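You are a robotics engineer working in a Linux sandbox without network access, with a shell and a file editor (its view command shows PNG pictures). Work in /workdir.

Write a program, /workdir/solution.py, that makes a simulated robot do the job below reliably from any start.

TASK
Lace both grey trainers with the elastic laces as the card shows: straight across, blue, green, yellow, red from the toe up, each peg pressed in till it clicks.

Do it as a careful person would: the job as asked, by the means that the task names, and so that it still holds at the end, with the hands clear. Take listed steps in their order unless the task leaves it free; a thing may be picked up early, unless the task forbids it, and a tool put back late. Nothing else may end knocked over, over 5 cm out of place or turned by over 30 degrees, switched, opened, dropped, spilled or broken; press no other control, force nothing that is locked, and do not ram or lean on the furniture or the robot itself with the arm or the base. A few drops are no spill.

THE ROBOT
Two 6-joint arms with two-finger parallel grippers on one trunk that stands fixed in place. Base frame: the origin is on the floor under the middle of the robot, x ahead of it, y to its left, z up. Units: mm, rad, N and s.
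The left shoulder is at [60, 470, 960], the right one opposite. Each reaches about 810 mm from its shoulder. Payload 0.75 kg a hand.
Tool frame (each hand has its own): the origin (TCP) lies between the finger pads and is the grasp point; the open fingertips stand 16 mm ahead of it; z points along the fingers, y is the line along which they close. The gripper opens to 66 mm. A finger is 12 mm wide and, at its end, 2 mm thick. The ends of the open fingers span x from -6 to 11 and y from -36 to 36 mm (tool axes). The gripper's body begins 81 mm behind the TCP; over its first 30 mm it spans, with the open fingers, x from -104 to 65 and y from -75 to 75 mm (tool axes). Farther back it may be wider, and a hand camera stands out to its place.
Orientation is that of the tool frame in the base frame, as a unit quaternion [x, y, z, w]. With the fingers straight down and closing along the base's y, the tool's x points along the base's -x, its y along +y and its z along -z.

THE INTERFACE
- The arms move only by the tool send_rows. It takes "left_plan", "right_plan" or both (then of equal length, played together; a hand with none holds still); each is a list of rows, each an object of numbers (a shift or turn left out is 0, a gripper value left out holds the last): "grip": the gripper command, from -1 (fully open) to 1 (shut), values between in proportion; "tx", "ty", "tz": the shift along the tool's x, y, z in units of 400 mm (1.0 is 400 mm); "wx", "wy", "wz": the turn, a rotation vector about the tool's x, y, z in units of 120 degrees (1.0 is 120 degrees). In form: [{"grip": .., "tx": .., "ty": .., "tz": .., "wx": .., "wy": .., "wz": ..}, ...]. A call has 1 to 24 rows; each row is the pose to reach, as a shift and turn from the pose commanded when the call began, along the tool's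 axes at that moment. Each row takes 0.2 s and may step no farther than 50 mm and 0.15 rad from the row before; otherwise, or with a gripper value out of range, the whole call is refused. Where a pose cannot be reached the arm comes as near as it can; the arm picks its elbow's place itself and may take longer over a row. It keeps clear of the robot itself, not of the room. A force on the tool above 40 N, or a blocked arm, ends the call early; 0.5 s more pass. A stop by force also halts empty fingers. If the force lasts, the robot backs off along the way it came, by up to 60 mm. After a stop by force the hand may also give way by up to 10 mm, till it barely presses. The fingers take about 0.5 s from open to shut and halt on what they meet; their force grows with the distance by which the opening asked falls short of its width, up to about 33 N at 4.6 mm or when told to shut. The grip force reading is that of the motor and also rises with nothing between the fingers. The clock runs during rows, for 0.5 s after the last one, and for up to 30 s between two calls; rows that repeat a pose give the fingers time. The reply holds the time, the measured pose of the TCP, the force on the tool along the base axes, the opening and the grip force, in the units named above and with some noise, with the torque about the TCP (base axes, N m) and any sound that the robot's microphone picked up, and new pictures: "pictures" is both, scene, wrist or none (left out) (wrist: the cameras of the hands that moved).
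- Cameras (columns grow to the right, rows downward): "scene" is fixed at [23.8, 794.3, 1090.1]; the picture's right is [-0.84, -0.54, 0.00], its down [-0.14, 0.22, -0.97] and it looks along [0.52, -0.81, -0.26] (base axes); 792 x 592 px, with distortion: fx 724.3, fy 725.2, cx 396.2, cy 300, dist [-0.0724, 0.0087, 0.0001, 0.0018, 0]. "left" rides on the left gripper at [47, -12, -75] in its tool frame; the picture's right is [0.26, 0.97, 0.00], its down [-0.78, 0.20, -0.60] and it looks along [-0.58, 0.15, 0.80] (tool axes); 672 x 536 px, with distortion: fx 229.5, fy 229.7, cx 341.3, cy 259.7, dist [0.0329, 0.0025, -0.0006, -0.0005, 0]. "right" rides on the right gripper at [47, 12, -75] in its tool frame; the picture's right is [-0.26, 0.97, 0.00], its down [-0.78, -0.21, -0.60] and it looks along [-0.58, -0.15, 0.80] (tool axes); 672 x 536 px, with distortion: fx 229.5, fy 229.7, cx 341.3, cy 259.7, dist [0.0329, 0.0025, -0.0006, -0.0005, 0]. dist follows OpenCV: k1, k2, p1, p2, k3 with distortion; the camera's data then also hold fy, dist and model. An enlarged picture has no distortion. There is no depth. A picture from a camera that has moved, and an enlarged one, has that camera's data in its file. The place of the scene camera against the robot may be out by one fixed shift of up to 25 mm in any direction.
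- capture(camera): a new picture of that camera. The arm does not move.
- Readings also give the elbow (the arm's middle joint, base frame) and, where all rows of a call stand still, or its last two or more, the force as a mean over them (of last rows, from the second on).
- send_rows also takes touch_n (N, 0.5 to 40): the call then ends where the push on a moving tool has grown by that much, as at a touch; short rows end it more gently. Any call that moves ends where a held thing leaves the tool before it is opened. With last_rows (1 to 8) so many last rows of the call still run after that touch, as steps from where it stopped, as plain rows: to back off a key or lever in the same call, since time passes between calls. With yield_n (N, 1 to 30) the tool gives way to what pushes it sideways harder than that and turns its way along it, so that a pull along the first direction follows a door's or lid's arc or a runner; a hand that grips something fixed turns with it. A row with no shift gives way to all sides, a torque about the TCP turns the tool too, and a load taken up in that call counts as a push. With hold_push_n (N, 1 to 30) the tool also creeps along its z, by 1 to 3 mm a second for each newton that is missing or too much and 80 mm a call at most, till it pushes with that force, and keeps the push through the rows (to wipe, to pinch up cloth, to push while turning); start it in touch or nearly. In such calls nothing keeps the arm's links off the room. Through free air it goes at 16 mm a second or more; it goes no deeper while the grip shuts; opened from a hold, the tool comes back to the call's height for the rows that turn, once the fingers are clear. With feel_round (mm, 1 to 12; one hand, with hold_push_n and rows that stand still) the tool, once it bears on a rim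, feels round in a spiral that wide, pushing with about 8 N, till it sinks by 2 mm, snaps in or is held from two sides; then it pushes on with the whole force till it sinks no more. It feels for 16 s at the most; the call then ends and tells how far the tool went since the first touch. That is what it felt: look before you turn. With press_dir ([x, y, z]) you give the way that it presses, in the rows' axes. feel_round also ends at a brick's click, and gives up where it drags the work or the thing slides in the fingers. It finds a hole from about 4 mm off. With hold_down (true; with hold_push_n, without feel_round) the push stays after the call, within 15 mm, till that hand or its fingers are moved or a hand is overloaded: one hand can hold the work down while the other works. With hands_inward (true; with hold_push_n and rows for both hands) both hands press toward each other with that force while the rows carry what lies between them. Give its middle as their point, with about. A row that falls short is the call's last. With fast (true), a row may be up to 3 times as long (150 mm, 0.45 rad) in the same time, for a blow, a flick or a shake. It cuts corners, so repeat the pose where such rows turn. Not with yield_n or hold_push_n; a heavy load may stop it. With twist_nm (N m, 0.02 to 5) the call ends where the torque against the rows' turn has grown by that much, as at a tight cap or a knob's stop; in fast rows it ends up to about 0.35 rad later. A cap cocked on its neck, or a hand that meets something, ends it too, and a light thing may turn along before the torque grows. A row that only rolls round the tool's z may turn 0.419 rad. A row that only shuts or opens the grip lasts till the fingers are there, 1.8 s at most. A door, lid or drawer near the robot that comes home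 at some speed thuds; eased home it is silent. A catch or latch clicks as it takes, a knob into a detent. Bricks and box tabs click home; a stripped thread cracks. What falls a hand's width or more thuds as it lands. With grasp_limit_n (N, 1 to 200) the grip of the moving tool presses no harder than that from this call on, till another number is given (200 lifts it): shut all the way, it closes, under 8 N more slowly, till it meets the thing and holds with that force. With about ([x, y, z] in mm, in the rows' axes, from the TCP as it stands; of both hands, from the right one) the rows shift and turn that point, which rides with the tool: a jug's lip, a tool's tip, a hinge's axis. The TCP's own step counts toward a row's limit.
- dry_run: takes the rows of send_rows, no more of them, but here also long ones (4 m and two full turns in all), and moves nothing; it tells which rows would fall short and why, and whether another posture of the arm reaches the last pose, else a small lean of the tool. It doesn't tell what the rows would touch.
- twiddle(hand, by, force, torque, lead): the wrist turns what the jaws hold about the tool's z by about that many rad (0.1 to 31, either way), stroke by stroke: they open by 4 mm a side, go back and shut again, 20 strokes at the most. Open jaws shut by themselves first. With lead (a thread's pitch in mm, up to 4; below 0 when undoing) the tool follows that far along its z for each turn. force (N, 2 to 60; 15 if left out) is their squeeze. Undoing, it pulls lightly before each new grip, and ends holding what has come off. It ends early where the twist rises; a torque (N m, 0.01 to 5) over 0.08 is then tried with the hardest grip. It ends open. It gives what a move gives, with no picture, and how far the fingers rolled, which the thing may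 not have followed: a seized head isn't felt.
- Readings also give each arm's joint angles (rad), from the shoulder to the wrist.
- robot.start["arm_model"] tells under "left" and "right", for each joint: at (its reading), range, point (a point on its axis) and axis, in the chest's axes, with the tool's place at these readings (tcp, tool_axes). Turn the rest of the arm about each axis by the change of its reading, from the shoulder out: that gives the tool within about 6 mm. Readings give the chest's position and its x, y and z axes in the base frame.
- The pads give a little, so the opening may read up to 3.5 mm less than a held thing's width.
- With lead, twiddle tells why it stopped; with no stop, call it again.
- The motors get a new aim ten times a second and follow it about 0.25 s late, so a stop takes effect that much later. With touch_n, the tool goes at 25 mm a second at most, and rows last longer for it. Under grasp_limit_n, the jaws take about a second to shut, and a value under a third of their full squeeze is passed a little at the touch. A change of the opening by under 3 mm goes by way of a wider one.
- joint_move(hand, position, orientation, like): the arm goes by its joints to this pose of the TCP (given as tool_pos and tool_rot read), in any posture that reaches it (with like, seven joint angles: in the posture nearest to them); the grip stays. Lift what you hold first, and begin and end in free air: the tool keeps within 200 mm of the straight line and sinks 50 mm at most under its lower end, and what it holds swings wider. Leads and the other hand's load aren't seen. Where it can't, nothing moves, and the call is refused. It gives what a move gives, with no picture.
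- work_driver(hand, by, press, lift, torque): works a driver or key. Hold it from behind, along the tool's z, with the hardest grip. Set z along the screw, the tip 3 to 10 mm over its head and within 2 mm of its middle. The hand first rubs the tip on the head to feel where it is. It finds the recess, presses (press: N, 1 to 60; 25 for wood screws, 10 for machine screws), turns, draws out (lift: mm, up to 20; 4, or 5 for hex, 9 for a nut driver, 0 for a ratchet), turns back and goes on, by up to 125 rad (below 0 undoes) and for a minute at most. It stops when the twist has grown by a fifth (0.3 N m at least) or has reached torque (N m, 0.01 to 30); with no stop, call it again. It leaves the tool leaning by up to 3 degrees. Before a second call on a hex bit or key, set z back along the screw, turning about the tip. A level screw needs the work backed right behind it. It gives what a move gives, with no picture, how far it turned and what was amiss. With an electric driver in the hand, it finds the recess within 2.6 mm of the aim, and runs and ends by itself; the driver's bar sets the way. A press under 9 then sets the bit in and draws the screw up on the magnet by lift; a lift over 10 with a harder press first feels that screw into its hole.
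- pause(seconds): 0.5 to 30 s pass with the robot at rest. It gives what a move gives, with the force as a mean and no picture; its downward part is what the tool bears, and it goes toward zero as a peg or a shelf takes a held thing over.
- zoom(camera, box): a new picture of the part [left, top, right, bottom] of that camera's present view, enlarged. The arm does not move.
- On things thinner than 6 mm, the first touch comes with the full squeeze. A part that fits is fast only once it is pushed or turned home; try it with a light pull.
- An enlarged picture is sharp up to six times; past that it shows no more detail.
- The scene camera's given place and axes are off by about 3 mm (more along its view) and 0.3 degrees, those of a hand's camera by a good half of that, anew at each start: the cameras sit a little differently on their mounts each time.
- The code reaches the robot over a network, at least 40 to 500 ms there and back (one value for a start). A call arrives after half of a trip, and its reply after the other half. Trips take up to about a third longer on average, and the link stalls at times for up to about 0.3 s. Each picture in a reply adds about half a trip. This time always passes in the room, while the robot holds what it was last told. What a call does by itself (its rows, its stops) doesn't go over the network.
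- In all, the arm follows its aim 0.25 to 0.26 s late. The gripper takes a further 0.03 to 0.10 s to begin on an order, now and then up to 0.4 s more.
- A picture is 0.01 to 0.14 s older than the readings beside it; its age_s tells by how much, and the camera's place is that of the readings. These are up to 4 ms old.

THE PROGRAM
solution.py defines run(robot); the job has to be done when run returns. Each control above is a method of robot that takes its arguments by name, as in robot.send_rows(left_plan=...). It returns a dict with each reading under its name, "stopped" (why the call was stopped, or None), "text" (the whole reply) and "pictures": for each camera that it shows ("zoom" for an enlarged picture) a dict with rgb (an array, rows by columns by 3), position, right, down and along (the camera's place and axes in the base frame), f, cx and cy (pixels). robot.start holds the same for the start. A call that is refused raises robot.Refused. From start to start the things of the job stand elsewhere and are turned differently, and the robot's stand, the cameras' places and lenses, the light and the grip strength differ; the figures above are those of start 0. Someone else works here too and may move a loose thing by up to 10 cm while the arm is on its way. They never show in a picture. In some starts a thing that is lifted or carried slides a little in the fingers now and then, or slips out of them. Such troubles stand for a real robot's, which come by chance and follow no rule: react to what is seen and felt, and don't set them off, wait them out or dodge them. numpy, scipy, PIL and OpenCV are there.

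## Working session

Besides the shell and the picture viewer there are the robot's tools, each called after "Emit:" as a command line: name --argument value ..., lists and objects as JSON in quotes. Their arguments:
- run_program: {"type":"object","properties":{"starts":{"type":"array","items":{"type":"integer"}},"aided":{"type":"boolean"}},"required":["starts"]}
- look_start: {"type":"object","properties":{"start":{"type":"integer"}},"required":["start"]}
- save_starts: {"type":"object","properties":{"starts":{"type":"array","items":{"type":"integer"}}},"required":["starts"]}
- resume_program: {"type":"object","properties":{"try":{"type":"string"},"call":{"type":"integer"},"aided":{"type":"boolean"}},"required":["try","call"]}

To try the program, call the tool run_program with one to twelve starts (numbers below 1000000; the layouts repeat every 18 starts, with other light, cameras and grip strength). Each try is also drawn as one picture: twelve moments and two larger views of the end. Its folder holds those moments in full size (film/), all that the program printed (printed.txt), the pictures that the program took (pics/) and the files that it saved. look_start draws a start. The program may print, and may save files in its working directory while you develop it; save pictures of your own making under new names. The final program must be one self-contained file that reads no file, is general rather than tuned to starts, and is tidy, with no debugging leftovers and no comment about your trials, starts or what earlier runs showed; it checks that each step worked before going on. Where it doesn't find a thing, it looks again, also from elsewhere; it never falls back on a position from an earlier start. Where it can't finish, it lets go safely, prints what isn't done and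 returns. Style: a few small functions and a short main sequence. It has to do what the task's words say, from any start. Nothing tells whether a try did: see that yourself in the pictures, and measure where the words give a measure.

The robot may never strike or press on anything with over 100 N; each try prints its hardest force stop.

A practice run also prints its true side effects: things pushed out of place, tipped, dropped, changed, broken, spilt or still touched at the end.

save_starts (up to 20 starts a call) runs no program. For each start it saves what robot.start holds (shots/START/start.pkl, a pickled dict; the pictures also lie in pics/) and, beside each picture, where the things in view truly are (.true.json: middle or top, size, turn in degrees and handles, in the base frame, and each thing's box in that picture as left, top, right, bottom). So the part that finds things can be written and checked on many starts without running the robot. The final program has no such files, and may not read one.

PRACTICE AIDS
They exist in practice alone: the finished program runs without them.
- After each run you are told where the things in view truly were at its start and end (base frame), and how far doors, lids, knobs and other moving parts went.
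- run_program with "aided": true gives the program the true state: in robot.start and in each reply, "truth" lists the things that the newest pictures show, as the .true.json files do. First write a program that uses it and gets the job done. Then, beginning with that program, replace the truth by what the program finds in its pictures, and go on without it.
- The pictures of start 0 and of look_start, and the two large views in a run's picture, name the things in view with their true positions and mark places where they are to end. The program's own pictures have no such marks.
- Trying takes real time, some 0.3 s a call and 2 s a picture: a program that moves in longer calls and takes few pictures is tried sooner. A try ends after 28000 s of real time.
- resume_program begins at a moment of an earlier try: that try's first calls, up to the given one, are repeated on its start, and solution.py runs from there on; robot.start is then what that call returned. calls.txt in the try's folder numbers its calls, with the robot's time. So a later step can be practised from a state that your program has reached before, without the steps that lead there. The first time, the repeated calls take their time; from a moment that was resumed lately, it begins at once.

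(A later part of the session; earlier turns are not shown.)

```bash
cd /workdir && wc src/*.py && cat src/a_core.py
```

```text
  312  1725 13561 src/a_core.py
  247  1888 13767 src/b_peg.py
  240  1811 13271 src/c_shoe.py
  234  1716 13252 src/d_bench.py
  156  1277  8678 src/e_plan.py
  234  1467 11252 src/f_act.py
   45   227  2040 src/g_main.py
 1468 10111 75821 total
from contextlib import suppress
from copy import copy

import cv2
import numpy as np
from scipy.optimize import least_squares
from scipy.spatial import cKDTree
from scipy.spatial.transform import Rotation

X_AXIS, Y_AXIS, UP = np.eye(3)
TABLE = 740.0
TIP = np.array([3.6, 0.0, 16.0])


class Failed(Exception):
    """A step did not work out."""


class NoGrip(Failed):
    """A peg lies where the hand can't take it."""


def retry(step, times=3):
    for _ in range(times - 1):
        with suppress(Failed):
            return step()
    return step()


def norm(v):
    return np.linalg.norm(v, axis=-1)


def unit(v):
    return np.asarray(v, float) / np.maximum(norm(v), 1e-12)[..., None]


def dot(a, b):
    return (a * b).sum(-1)


def angle(a, b):
    return np.arccos(np.clip(dot(unit(a), unit(b)), -1, 1))


def across(v, axis):
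    return unit(v - axis * dot(v, axis)[..., None])


def turn(v):
    v = np.asarray(v, float)
    return Rotation.from_rotvec(v.reshape(-1, 3)).as_matrix().reshape(v.shape + (3,))


def about(axis, by):
    return turn(np.asarray(by)[..., None] * axis)


def turn_of(R):
    return Rotation.from_matrix(R).as_rotvec()


def apply(R, v):
    return (R @ np.asarray(v, float)[..., None])[..., 0]


def inverse(R):
    return np.swapaxes(R, -1, -2)


def frame(z, x):
    """Axes with this z, and with x as near as can be to this x."""
    z, x = np.broadcast_arrays(unit(z), x)
    x = across(x, z)
    return np.stack([x, np.cross(z, x), z], -1)


def leaning(lean, bearing):
    return np.stack(np.broadcast_arrays(np.sin(lean) * np.cos(bearing), np.sin(lean) * np.sin(bearing), np.cos(lean)), -1)


def grid(*values):
    return [v.ravel() for v in np.meshgrid(*values, indexing='ij')]


class View:
    """A picture with its camera's place."""

    def __init__(self, picture):
        self.rgb, self.f = picture['rgb'], picture['f']
        self.p = np.array(picture['position'], float)
        self.R = Rotation.from_matrix(np.array([picture[k] for k in ('right', 'down', 'along')]).T).as_matrix()
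        self.K = np.array([[self.f, 0, picture['cx']], [0, picture.get('fy', self.f), picture['cy']], [0, 0, 1.0]])
        self.dist = np.array(picture.get('dist', np.zeros(5)), float)
        self.size = np.array(self.rgb.shape[1::-1])
        self.maps = {}

    def pixels(self, X):
        Y = (X - self.p) @ self.R
        x = Y[..., :2] / np.maximum(Y[..., 2:], 1.0)
        r2 = np.minimum(dot(x, x), 6.0)[..., None]
        return x * (1 + self.dist[0] * r2 + self.dist[1] * r2 * r2) * self.K.diagonal()[:2] + self.K[:2, 2]

    def shows(self, X, margin=2):
        uv = self.pixels(X)
        return ((uv > margin) & (uv < self.size - margin)).all(-1)

    def scale(self, X):
        """Pixels to the millimetre at a point."""
        return self.f / np.maximum((X - self.p) @ self.R[:, 2], 1.0)

    def rays(self, uv):
        """The rays of pixels in an enlarged picture."""
        x = (np.reshape(uv, (-1, 2)) - self.K[:2, 2]) / self.K.diagonal()[:2]
        return unit(np.c_[x, np.ones(len(x))] @ self.R.T)

    def at_height(self, uv, z):
        d = self.rays(uv)
        return self.p + d * ((z - self.p[2]) / np.minimum(d[:, 2], -0.01))[:, None]


class Arm:
    """One arm: its kinematics, their calibration, its moves and its camera."""
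    JOINTS = [0, 1, 3, 4, 5, 6]
    TOOL = frame(X_AXIS, -UP)
    STIFFNESS = 1000 * np.array([110, 280, 250, 55, 150, 12.0])
    CORNERS = np.hstack([grid([4], [-35, 35], [16, -10]), grid([-22, 22], [-60, 60], [-46]), grid([-30, 30], [-75, 75], [-81]),
                         grid([66], [0], [-70]), grid([-104], [-24, 24], [-100, -135]), grid([-45, 45], [-45, 45], [-150])]).T

    def __init__(self, robot, side):
        self.robot, self.side, self.sign = robot, side, 1 if side == 'left' else -1
        model = robot.start['arm_model'][side]
        points, at = np.array(model['point']), model['at']
        self.limits = np.array(model['range'])[self.JOINTS]
        self.shoulder = points[1] + np.round(robot.start['chest position'], -1)
        self.upper, self.fore, self.hand = norm(np.diff([points[1], points[3], points[5], model['tcp']], axis=0))
        self.bend = angle(points[3] - points[1], UP) - at[1]
        self.offsets, self.mount, self.bias = np.zeros((3, 6))
        self.grip, self.aim, self.synced, self.clicks = -1.0, None, False, 0
        self.lens = View(self.note(robot.send_rows(**{side + '_plan': [{'tz': 0.0}] * 2}, pictures='wrist'))['pictures'][side])
        self.eye = (self.lens.p - self.p) @ self.R, self.R.T @ self.lens.R

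    def forward(self, q):
        q = np.moveaxis(q, -1, 0)
        waist = about(UP, -self.sign * q[0])
        fore = waist @ about(Y_AXIS, q[1] + q[2] - np.pi / 2)
        R = fore @ about(X_AXIS, -self.sign * q[3]) @ about(Y_AXIS, q[4]) @ about(X_AXIS, -self.sign * q[5]) @ self.TOOL
        elbow = self.shoulder + self.upper * leaning(q[1] + self.bend, -self.sign * q[0])
        return elbow + self.fore * fore[..., 0] + self.hand * R[..., 2], R

    def backward(self, p, R):
        w = p - self.hand * R[..., 2] - self.shoulder
        bearing, d = np.arctan2(w[..., 1], w[..., 0]), norm(w)
        flex = np.arccos(np.clip((d * d - self.upper ** 2 - self.fore ** 2) / (2 * self.upper * self.fore), -1, 1))
        lean = angle(w, UP) - np.arctan2(self.fore * np.sin(flex), self.upper + self.fore * np.cos(flex))
        W = inverse(about(UP, bearing) @ about(Y_AXIS, lean + flex - np.pi / 2)) @ R @ self.TOOL.T
        rolls = np.arctan2(W[..., 1, 0], -W[..., 2, 0]), np.arctan2(W[..., 0, 1], W[..., 0, 2])
        return np.stack([-self.sign * bearing, lean - self.bend, flex + self.bend, -self.sign * rolls[0],
                         np.arccos(np.clip(W[..., 0, 0], -1, 1)), -self.sign * rolls[1]], -1)

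    def pose(self, q):
        return self.forward(q + self.offsets)

    def joints(self, p, R):
        return self.backward(p, R) - self.offsets

    def room(self, q):
        """How far these joint angles are from a limit, a stretched elbow or a straight wrist (rad)."""
        low, high = np.maximum(self.limits[:, 0], [-9, -9, 0.5, -9, 0.2, -9]), np.minimum(self.limits[:, 1] - 0.04, [9, 9, 2.55, 9, 9, 9])
        return np.minimum(q - low, high - q).min(-1)

    def near_stand(self, p, R):
        """By how much the hand at these poses comes too near to the beam that bears the arms, or to its own shoulder (mm)."""
        X = p[..., None, :] + self.CORNERS @ inverse(R) - self.shoulder
        beam = np.hypot(np.maximum(X[..., 0] - 100, 0), np.maximum(X[..., 2] + 140, 0))
        return np.maximum(np.maximum(33 - beam, 115 - norm(X[..., :2])).max(-1), 0)

    def raised(self, q, height):
        """The posture with the fingertips at least this high, and as much nearer or farther as the reach asks for."""
        p, R = self.pose(q)
        if p[2] >= height:
            return q
        p[2] = height
        w = p - self.hand * R[:, 2] - self.shoulder
        span = np.sqrt(np.maximum(np.array([300, 592]) ** 2 - w[2] ** 2, 150 ** 2))
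        p[:2] += unit(w[:2]) * (np.clip(norm(w[:2]), *span) - norm(w[:2]))
        return np.clip(np.unwrap([q, self.joints(p, R)], axis=0)[1], self.limits[:, 0] + 0.04, self.limits[:, 1] - 0.04)

    def note(self, reply):
        self.reply, self.width = reply, reply[self.side + '_grip_width']
        self.clicks += 'snap' in str(reply.get('heard'))
        q = np.array(reply[self.side + '_joint angles'])[self.JOINTS]
        p = self.forward(q + np.vstack([np.zeros(6), 1e-4 * np.eye(6)]))[0]
        J = (p[1:] - p[0]) / 1e-4
        self.q = q + np.linalg.solve(J @ J.T + np.eye(6) * 330 ** 2, J @ (reply[self.side + '_tool_pos'] - p[0]))
        self.p, self.R = self.pose(self.q)
        return reply

    def lag(self, q, way):
        """How far the joints stay from their command, by their weight and friction; way is 1 rising, -1 falling."""
        p, R = self.forward(q)
        reach = norm((p - 110 * R[:, 2] - self.shoulder)[:2])
        rising = np.array([-2.5, 0.01 * reach, 0, -2, -3, -2]) / 1000
        falling = np.array([2.7, 3.5 + 0.061 * reach, 14, 5, 4, 2]) / 1000
        return (rising + falling) / 2 + way * (rising - falling) / 2

    def give(self, q, push):
        """How far the joints give way when the fingertips push with this force."""
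        p, R = self.pose(q + np.vstack([np.zeros(6), 1e-4 * np.eye(6)]))
        tips = p + R @ TIP
        return (tips[1:] - tips[0]) / 1e-4 @ push / self.STIFFNESS

    def sync(self):
        """Set the commanded pose anew; only in free air."""
        q = self.q - self.lag(self.q, 0)
        p, R = self.forward(q)
        try:
            self.note(self.robot.joint_move(hand=self.side, position=list(p), orientation=list(Rotation.from_matrix(R).as_quat()), like=list(np.insert(q, 2, 0))))
            self.aim, self.synced = (p, R), True
        except self.robot.Refused:
            say('SYNC REFUSED', self.q)  #dbg
            self.aim = self.aim or (p, R)

    def send(self, rows, **options):
        """Send rows; gives whether they ran to their end."""
        rows = [dict(zip(('grip', 'tx', 'ty', 'tz', 'wx', 'wy', 'wz'), map(float, [self.grip, *row]))) for row in rows]
        try:
            reply = self.note(self.robot.send_rows(**{self.side + '_plan': rows}, **options))
            if not (reply['stopped'] or 'measured one' in reply['text'] or 'out of reach' in reply['text']):
                return True
            say('STOP', stop_text(reply), self.q)  #dbg
        except self.robot.Refused as refusal:
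            say('REFUSED', refusal)  #dbg
            self.wait()
        self.aim, self.synced = self.forward(self.q), False
        return False

    def wait(self):
        self.note(self.robot.pause(seconds=0.5))

    def follow(self, path, push=np.zeros(3), **options):
        """Pass through these joint angles, aiming off by the joints' lag and by what they give under a push (N)."""
        aims, way = [], np.zeros(6)
        for before, q in zip([self.q, *path], path):
            way = np.clip(way + (q - before) / 0.001, -1, 1)
            aims.append(q - self.lag(q, way) - self.bias + self.give(q, push))
        for first in range(0, len(aims), 24):
            (p0, R0), (p, R) = self.aim, self.forward(np.array(aims[first:first + 24]))
            self.aim = p[-1], R[-1]
            if not self.send(np.c_[(p - p0) @ R0 / 400, turn_of(R0.T @ R) / np.radians(120)], **options):
                raise Failed('the arm was stopped')

    def line(self, start, goal, step):
        """The joint angles along a straight move of the fingertips."""
        (p0, R0), (p, R) = start, goal
        w, shift = turn_of(R @ R0.T), p + R @ TIP - p0 - R0 @ TIP
        n = int(max(norm(shift) / step, norm(w) / 0.07)) + 1
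        s = np.arange(n + 1)[:, None] / n
        axes = turn(s * w) @ R0
        return self.joints(p0 + R0 @ TIP + s * shift - axes @ TIP, axes)

    def smooth(self, path):
        return self.room(path[1:]).min() > -0.08 and np.abs(np.diff(path, axis=0)).max() < 0.45

    def miss(self, p, R):
        return self.p + self.R @ TIP - p - R @ TIP

    def go(self, p, R, step=25, within=np.inf, loose=np.zeros(3)):
        """Move straight to a pose, and home in till the fingertips are within so much of it, or thrice that along the loose way."""
        path = self.line((self.p, self.R), (p, R), step)
        if not self.smooth(path):
            say('  OOR', self.room(path[1:]).min().round(2), np.abs(np.diff(path, axis=0)).max().round(2), path[0], path[-1])  #dbg
            raise Failed('a pose is out of reach')
        self.follow(path[1:])
        for count in range(6):
            miss = self.miss(p, R)
            if norm(miss - 2 / 3 * loose * (miss @ loose)) < within * (1 + 0.1 * count):
                break
            self.bias = np.clip(self.bias + 0.6 * (self.q - path[-1]), -0.006, 0.006)
            self.follow(path[-1:])
        self.count = count  #dbg

    def swing(self, q, fast=True):
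        """Go by the joints."""
        self.bias = np.zeros(6)
        if not self.synced:
            self.sync()
        p, R = self.pose(np.linspace(self.q, q, 41))
        pace = max(norm(np.diff(p, axis=0)).max() / 30, norm(turn_of(inverse(R[1:]) @ R[:-1])).max() / 0.11, np.abs(q - self.q).max() / 40 / 0.15)
        path = np.linspace(self.q, q, int(40 * pace / (2.2 if fast else 1)) + 2)
        self.follow([0.8 * path[0] + 0.2 * path[1], *path[1:], q, q], fast=fast)

    def open_to(self, width, **options):
        self.grip = np.clip(1 - width / 33.0, -1, 1)
        self.send(np.zeros((2, 6)), **options)

    def place(self, view):
        """Move a hand picture's camera from where it is read to where it truly is."""
        if not hasattr(view, 'q'):
            R = view.R @ self.eye[1].T
            view.q, view.width = self.backward(view.p - R @ self.eye[0], R), self.width
        view.tool = p, R = self.pose(view.q)
        view.p, view.R = p + R @ (self.eye[0] + self.mount[:3]), R @ turn(self.mount[3:]) @ self.eye[1]
        return view

    def zoom(self, X, radius):
        """An enlarged picture that reaches so far round a point."""
        lens = self.lens
        lens.p, lens.R = self.p + self.R @ self.eye[0], self.R @ self.eye[1]
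        half = np.clip(lens.scale(X) * radius, 45, 260) * np.array([1.25, 1])
        uv = np.clip(lens.pixels(X), half, lens.size - half)
        return self.place(View(self.robot.zoom(camera=self.side, box=[int(v) for v in np.r_[uv - half, uv + half]])['pictures']['zoom']))
```

```bash
cd /workdir && cat src/f_act.py src/g_main.py exp_common.py exp.py
```

```text
ATTEMPTS = 14


def pick(bench, colour, peg, p, R, held):
    """Pinch a peg's head or its cord, after a last look at it, and lift it a little."""
    arm = bench.arm
    back = max(b for b in (25, 32, 40) if b == 25 or arm.room(arm.joints(p - b * R[:, 2], R)) > 0)
    arm.open_to(OPENING)
    bench.travel(arm.joints(p - back * R[:, 2], R))
    seen, area = track_peg(arm.zoom(peg.centre, 22), colour, peg)
    say('  track', seen.centre - peg.centre, round(area), level=2)  #dbg
    if area > 45 or norm(seen.centre - peg.centre) > 6:
        raise Failed('the lace has moved')
    p = p + seen.centre - peg.centre
    arm.go(p - 12 * R[:, 2], R, 10, 1.0, R[:, 2])
    arm.go(p, R, 3, 1.5)
    miss = arm.miss(p, R) @ R
    if abs(miss[1]) > 3:
        say('  at', miss)  #dbg
        raise Failed('something is in the way of a finger')
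    arm.open_to(0)
    say('  at', miss, arm.count, 'width', arm.width, level=2)  #dbg
    if not (1 < arm.width < 5 if by_cord(held) else 8.5 < arm.width < 13):
        raise Failed('the grip missed the peg')
    bench.held, bench.taken_at = Peg(held.centre - miss * [1, 0, 1], held.axis, held.cord), (p, R)
    arm.go(p + LIFT * UP, R, 5)


def check_hold(bench, colour):
    """See how the peg sits in the hand; gives the picture."""
    arm, held = bench.arm, bench.held
    view = arm.zoom(arm.p + arm.R @ (held.centre + [4, 0, 8]), 36)
    bench.held, area = held_peg(view, colour, held)
    say('  held', bench.held.centre, 'was', held.centre[::2], np.degrees([np.arctan2(-h.axis[0], h.axis[2]) for h in (bench.held, held)] + [angle(bench.held.cord, held.cord)]).round(), round(area), arm.width, versus(arm, colour, bench.held.moved(arm.p, arm.R)), level=2)  #dbg
    KEEP[-1]['held'] = bench.held.centre, bench.held.axis, bench.held.cord  #dbg
    if arm.width < 8.5 or area > 40:
        bench.held = held
        raise Failed('the peg has slipped')
    return view


def trail(goal, colour):
    """The way to a goal on which a lace's hanging end is set down first, where its cord is to point: shifts from the goal."""
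    way = np.array([[0.76, 1.0], [0.61, 0.58], [0.4, 0.25], [0.16, 0.05], [0, 0]]) * LACES[colour][0]
    return way @ [unit(goal.cord * [1, 1, 0]), UP]


def hover(bench, goal, shift):
    """The posture that holds the peg so far from a goal, or as near to that as the reach allows."""
    p, R = carrying(bench.held, goal)
    return bench.arm.raised(bench.arm.joints(p + shift - 0.1 * UP, R), p[2] + shift[2])


def seating(bench, k, near=True):
    """The pose in which to press the held peg in; the more grips have been tried, the worse a one will do."""
    return best_goal(bench, *seatings(bench, bench.held[None], k), 8 + 2 * len(bench.tried), near)


def trail_in(bench, colour, goal, way):
    """Carry a hanging lace to a goal along its trail, and note where it will lie."""
    bench.travel(hover(bench, goal, way[0] + 8 * UP))
    bench.loose[colour] = np.linspace(goal.centre, goal.centre + 60 * unit(way[0] * [1, 1, 0]), 8)
    for shift in way[1:]:
        bench.arm.swing(hover(bench, goal, shift), False)


def to_camera(bench, goal):
    """The way across a held peg's axis toward the hand's camera, with the peg at a goal."""
    return across(carrying(bench.held, goal)[1] @ (bench.arm.eye[0] - bench.held.centre), goal.axis)


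def press(arm, p, R, up):
    """Come down a line toward a pose and push along it, harder step by step; gives whether something clicked."""
    clicks, height, trim = arm.clicks, 11, np.zeros(3)
    arm.go(p + height * up, R, 3, 0.6, up)
    trace = [(arm.miss(p, R) @ frame(up, R[:, 2])).round(1).tolist(), arm.count]  #dbg
    for force, goal in ((0, 6), (0, 3.5), (2, 0), (5, 0), (8, 0), (11, 0), (14, 0), (17, 0)):
        goal = goal or height - 2
        arm.follow(arm.joints(p + trim + (goal + np.array([[1.5], [0]])) * up, R), -force * up)
        height = arm.miss(p, R) @ up
        drift = arm.miss(p, R) - height * up
        trace.append((arm.miss(p, R) @ frame(up, R[:, 2])).round(1).tolist())  #dbg
        LOG.append((len(KEEP), arm.side, force, arm.q, arm.backward(*arm.aim), arm.reply[arm.side + '_contact_force'], up, arm.reply.get('truth')))  #dbg
        if arm.clicks > clicks or norm(drift) > 4 or height < -4 or force >= 8 and height > 7.2:
            break
        trim = -0.5 * drift
    felt = np.array(arm.reply[arm.side + '_contact_force']) @ frame(up, R[:, 2]) // 1  #dbg
    arm.follow([arm.q] * 2)
    say('  press', force, str(trace).replace(',', ''), felt, arm.clicks > clicks)  #dbg
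    return arm.clicks > clicks


def press_in(bench, colour, k):
    """Bring the held peg home in an eyelet. A pin that has gone in without a click is left there, as it may lift the shoe."""
    arm, shoe = bench.arm, bench.shoe
    if not shoe.clicked[k ^ 1]:
        bench.find_shoe()
        check_hold(bench, colour)
        trail_in(bench, colour, seating(bench, k, False), trail(shoe.seat(k), colour) + 15 * UP)
    for aside in (0.3, 1.3, -1.0, 2.2):
        goal = seating(bench, k)
        p, R = carrying(bench.held, goal)
        arm.go(p + LIFT * UP - 7 * to_camera(bench, goal), R, 6, 2.0)
        shoe.follow([check_hold(bench, colour)])
        goal = seating(bench, k)
        say('  seat', k, np.degrees([np.arcsin((goal.cord - shoe.seat(k).cord) @ shoe.R[:, 0]), angle(goal.axis, shoe.seat(k).axis)]).round(), aside, level=2)  #dbg
        p, R = carrying(bench.held, goal)
        if press(arm, p + aside * to_camera(bench, goal), R, -goal.axis):
            shoe.clicked[k], bench.held = True, None
            return
        check_hold(bench, colour)
        say('  stall', bench.held.moved(arm.p, arm.R).nudged(np.zeros(6)).seen_from(shoe.seat(k).centre, shoe.seat(k).axes()).centre, level=2)  #dbg
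        if shoe.holds(bench.held.moved(arm.p, arm.R), k):
            bench.held = None
            raise Failed('the peg stands in the eyelet without a click')
        arm.go(p - LIFT * goal.axis, R, 4)
    raise Failed('the peg did not find the eyelet')


def tamp(bench, peg, k):
    """Push on a peg that stands in an eyelet, with the tips of the shut fingers."""
    arm, seat = bench.arm, bench.shoe.seat(k)
    slant, bearing, flip = grid(np.arange(0, 1.1, 0.12), np.arange(0, 6.2, 0.2), [0, 1])
    R = seat.axes() @ about(UP, bearing) @ about(X_AXIS, slant) @ about(UP, np.pi * flip)
    aside = peg.centre - seat.centre
    p = seat.centre + aside - (HEAD + aside @ seat.axis) * seat.axis - R @ TIP
    cost = pose_cost(bench, p, R, 0) + strain(arm, p - 30 * seat.axis, R) + 3 * slant + 0.3 * np.abs(arm.joints(p, R) - arm.q).max(1)
    if cost.min() > 20:
        raise Failed('the peg cannot be pushed')
    p, R = p[cost.argmin()], R[cost.argmin()]
    say(' tamp', k, cost.min().round(1), np.degrees(slant[cost.argmin()]).round(), aside @ seat.axes())  #dbg
    arm.open_to(0)
    bench.travel(arm.joints(p - 30 * seat.axis, R))
    try:
        bench.shoe.clicked[k] = press(arm, p, R, -seat.axis)
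    finally:
        arm.swing(arm.raised(arm.q, arm.p[2] + 50), False)


def lay_down(bench, colour, k):
    """Put the held peg down where it can be gripped better, or else where it was taken from."""
    begun, goal = bench.shoe.clicked[k ^ 1], bench.held.moved(bench.taken_at[0] + 3 * UP, bench.taken_at[1])
    with suppress(Failed):
        goal = best_goal(bench, *layings(bench, bench.held[None], colour, k), 30, begun)
    say(' lay', describe(bench, goal))  #dbg
    p, R = carrying(bench.held, goal)
    if begun:
        bench.arm.go(p + LIFT * UP, R, 6)
    else:
        trail_in(bench, colour, goal, trail(goal, colour) + 8 * UP)
    bench.arm.go(p, R, 3)


def let_go(bench, colour, k):
    """Lay down what is still held, open the fingers and draw back."""
    arm = bench.arm
    with suppress(Failed):
        if bench.held is not None and arm.width > 1:
            lay_down(bench, colour, k)
        elif bench.held is not None:
            bench.loose[colour] = np.array([[*arm.p[:2], TABLE + 6 + min(arm.p[2] - TABLE - bench.above(arm.p), 80)]])
    bench.held = None
    if arm.width < OPENING + 2:
        arm.open_to(OPENING - 2)
        with suppress(Failed):
            arm.swing(arm.raised(arm.q, arm.p[2] + 30), False)


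def note_home(shoe, colour, pegs, tamped):
    """Bring up to date which pegs of a lace are home: they have clicked or have been tamped, and are seen there. Gives the others."""
    free = list(pegs)
    for k in 2 * COLOURS.index(colour) + np.arange(2):
        seat = shoe.seat(k)
        peg = min(pegs, key=lambda peg: norm(peg.centre - seat.centre))
        off = norm(peg.centre - seat.centre)
        if off < 8: say('  seated', k, shoe.clicked[k], peg.seen_from(seat.centre, seat.axes()).centre, np.degrees(angle(peg.axis, seat.axis)).round(), level=2)  #dbg
        if off < (3.0 if shoe.clicked[k] else 2.0 * (k in tamped)):
            shoe.clicked[k] = True
            free.remove(peg)
        elif len(pegs) == 2:
            shoe.clicked[k] = False
    return free


def take(bench, colour, pegs, k):
    """Take a peg, and press it into an eyelet or else lay it down so that it can be next time."""
    peg, (p, R), held, direct = choose(bench, colour, pegs, k)
    say(' take', k, 'cord' if by_cord(held) else direct, describe_grip(bench, peg, R), bench.arm.side)  #dbg
    bench.tried.append((peg.centre, R))
    try:
        pick(bench, colour, peg, p, R, held)
        if direct:
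            press_in(bench, colour, k)
            bench.tried = []
        elif not by_cord(held):
            check_hold(bench, colour)
    except Failed as trouble:  #dbg
        say(' FAILED', trouble); trouble.said = True; raise  #dbg
    finally:
        let_go(bench, colour, k)


def lace(team, colour):
    """Bring both pegs of a lace home; gives whether they are seen there. An arm alone begins at the inner eyelet; a helper takes that one last."""
    pair, tamped, finishers = 2 * COLOURS.index(colour) + np.arange(2), [], team[::-1]
    clicked = team[0].shoe.clicked
    for bench in team:
        bench.tried = []
    for _ in range(ATTEMPTS):
        bench = finishers[0] if clicked[pair].sum() == 1 else team[0]
        for other in team:
            if other is not bench:
                other.withdraw()
        bench.take_over()
        try:
            free = note_home(bench.shoe, colour, bench.find_lace(colour), tamped)
            if clicked[pair].all():
                return True
            todo = [k for k in (pair if len(team) > 1 else pair[::-1]) if not clicked[k]]
            standing = [(peg, k) for peg in free for k in todo if bench.shoe.holds(peg, k) and tamped.count(k) < 2]
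            if standing:
                tamped.append(standing[0][1])
                tamp(bench, *standing[0])
            elif bench is team[0] or len(todo) == 1:
                take(bench, colour, free, todo[0])
        except Failed as trouble:
            if not hasattr(trouble, 'said'): say(' FAILED', trouble)  #dbg
            if isinstance(trouble, NoGrip) and not clicked[pair].any():
                bench.look_round()
            elif bench is finishers[0] and clicked[pair].any() and (isinstance(trouble, NoGrip) or len(bench.tried) > 3):
                finishers.reverse()
    return False


def with_helper(own, other):
    """The benches for a shoe: that of its own arm, and one for the other arm if that is as near to the inner eyelets."""
    inner = own.shoe.eyelets()[1::2].mean(0)
    if norm(inner - other.arm.shoulder) > norm(inner - own.arm.shoulder) + 20:
        return [own]
    helper = Bench(other.arm, copy(own.shoe), other.shoe)
    with suppress(Failed):
        retry(helper.get_ready, 2)
        OUT['helper'] = dict(offsets=helper.arm.offsets, mount=helper.arm.mount, p=helper.shoe.p, R=helper.shoe.R, eye=helper.arm.eye)  #dbg
    helper.withdraw()
    return [own, helper] if helper.calibration else [own]


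def prepare(robot):
    """Find the shoes, calibrate each arm on its shoe and look over its side of the table; gives the benches for each shoe."""
    arms = [Arm(robot, side) for side in ('left', 'right')]
    for arm in arms:
        retry(lambda: arm.swing(parked(arm)))
    shoes = retry(lambda: find_shoes(arms))
    left, right = Bench(arms[0], *shoes), Bench(arms[1], *shoes[::-1])
    for bench in left, right:
        retry(bench.get_ready)
        OUT[bench.arm.side] = dict(offsets=bench.arm.offsets, mount=bench.arm.mount, p=bench.shoe.p, R=bench.shoe.R, eye=bench.arm.eye)  #dbg
        bench.look_round()
        bench.withdraw()
    return {'left': with_helper(left, right), 'right': with_helper(right, left)}


def run(robot):
    """Lace both shoes from the toe up, then go over all the laces once more."""
    done = {(side, colour): False for colour in COLOURS for side in ('left', 'right')}
    try:
        teams = prepare(robot)
        for side, colour in 2 * list(done):
            done[side, colour] = lace(teams[side], colour)
            say('LACE', side, colour, int(done[side, colour]))  #dbg
            for bench in teams[side]:
                bench.withdraw()
    except Failed as trouble:
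        print('Stopped:', trouble)
    for side, colour in done:
        if not done[side, colour]:
            print('Not done: the %s lace of the %s shoe' % (colour, side))

import pickle, time, sys, traceback
np.set_printoptions(suppress=True, linewidth=200, precision=1)
KEEP, LOG, LINES, CLOCK, LEVEL = [], [], [], [0.0], [1]
def say(*a, level=1):
    line = '%.0f #%d ' % (CLOCK[0], len(KEEP)) + ' '.join(str(x) for x in a)
    LINES.append(line)
    if level <= LEVEL[0]: print(line)
def stop_text(reply):
    keys = tuple(k + ':' for k in reply)
    return [l[:150] for l in reply['text'].split('\n') if not l.startswith(keys) or l.startswith('stopped')]
def describe(bench, peg):
    q = peg.seen_from(bench.shoe.p, bench.shoe.R); s = [1, bench.arm.sign, 1]
    return '(%.0f %.0f %.0f|%.1f %.1f %.1f|%.1f %.1f %.1f)' % (*(q.centre * s), *(q.axis * s), *(q.cord * s))
def describe_grip(bench, peg, R):
    z = peg.axes().T @ R[:, 2]
    return 'roll %.0f slant %.0f flip %d lean %.0f' % (np.degrees(np.arctan2(z[1], z[0])), np.degrees(np.arccos(z[2])), R[:, 0] @ peg.axis > 0, np.degrees(angle(-R[:, 2], UP)))
def keeping(f):
    def g(self, *a, **k):
        v = f(self, *a, **k)
        fr = sys._getframe(1); names = []
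        while fr and len(names) < 3: names.append(fr.f_code.co_name); fr = fr.f_back
        KEEP.append(dict(by=names, side=self.side, p=v.p, R=v.R, tool=v.tool, q=v.q, armq=self.q, width=self.width, args=a, time=self.reply['time_s']))
        return v
    return g
Arm.zoom = keeping(Arm.zoom)
def noting(f):
    def g(self, reply):
        CLOCK[0] = max(CLOCK[0], reply['time_s']); return f(self, reply)
    return g
Arm.note = noting(Arm.note)
def dump(**more):
    pickle.dump(dict(views=KEEP, moves=LOG, **more), open('log.pkl', 'wb')); open('log.txt', 'w').write('\n'.join(LINES) + '\n')
def revive(robot, run, side):
    n = run.split('start')[1]; d = pickle.load(open(f'/workdir/runs/{run}/log.pkl', 'rb')); o = d['out'][side]
    robot.start.setdefault('arm_model', pickle.load(open(f'/workdir/shots/{int(n)}/start.pkl', 'rb'))['arm_model'])
    A = Arm(robot, side); A.offsets, A.mount = o['offsets'], o['mount']; A.note(A.reply)
    shoe = Shoe(A.sign, o['p'], o['R']); other = Shoe(-A.sign, o['p'] - [0, 170 * A.sign, 0], o['R'])
    A.grip = 1.0 if A.width < 13 else 1 - A.width / 33
    return Bench(A, shoe, [shoe, other][::A.sign]), d
TRUTH = [None]
def versus(arm, colour, peg):
    t = [t for t in TRUTH[0] or [] if t['name'] == colour + ' lace peg' and norm(t['centre'] - peg.centre) < 12]
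    if not t: return ''
    t = t[0]; return 'true %s tilt %d/%d' % (np.array(t['centre']) - peg.centre - 4 * peg.axis, t.get('tilt', 0), np.degrees(angle(-peg.axis, UP)))
class Watch:
    def __init__(s, robot): s.robot = robot
    def __getattr__(s, k): return getattr(s.robot, k)
    def zoom(s, **k):
        r = s.robot.zoom(**k); TRUTH[0] = r.get('truth'); return r

OUT = {}
main = run
class TimeUp(Exception): pass
_lace_find = Bench.find_lace
def _capped(self, colour):
    if CLOCK[0] > 2000: raise TimeUp()
    return _lace_find(self, colour)
Bench.find_lace = _capped
def run(robot):
    t0 = time.process_time(); LEVEL[0] = 0
    try: main(Watch(robot))
    except TimeUp: print('time cap')
    except Exception: say(traceback.format_exc()[-700:], level=0)
    finally: dump(out=OUT); print('cpu', round(time.process_time() - t0))
```

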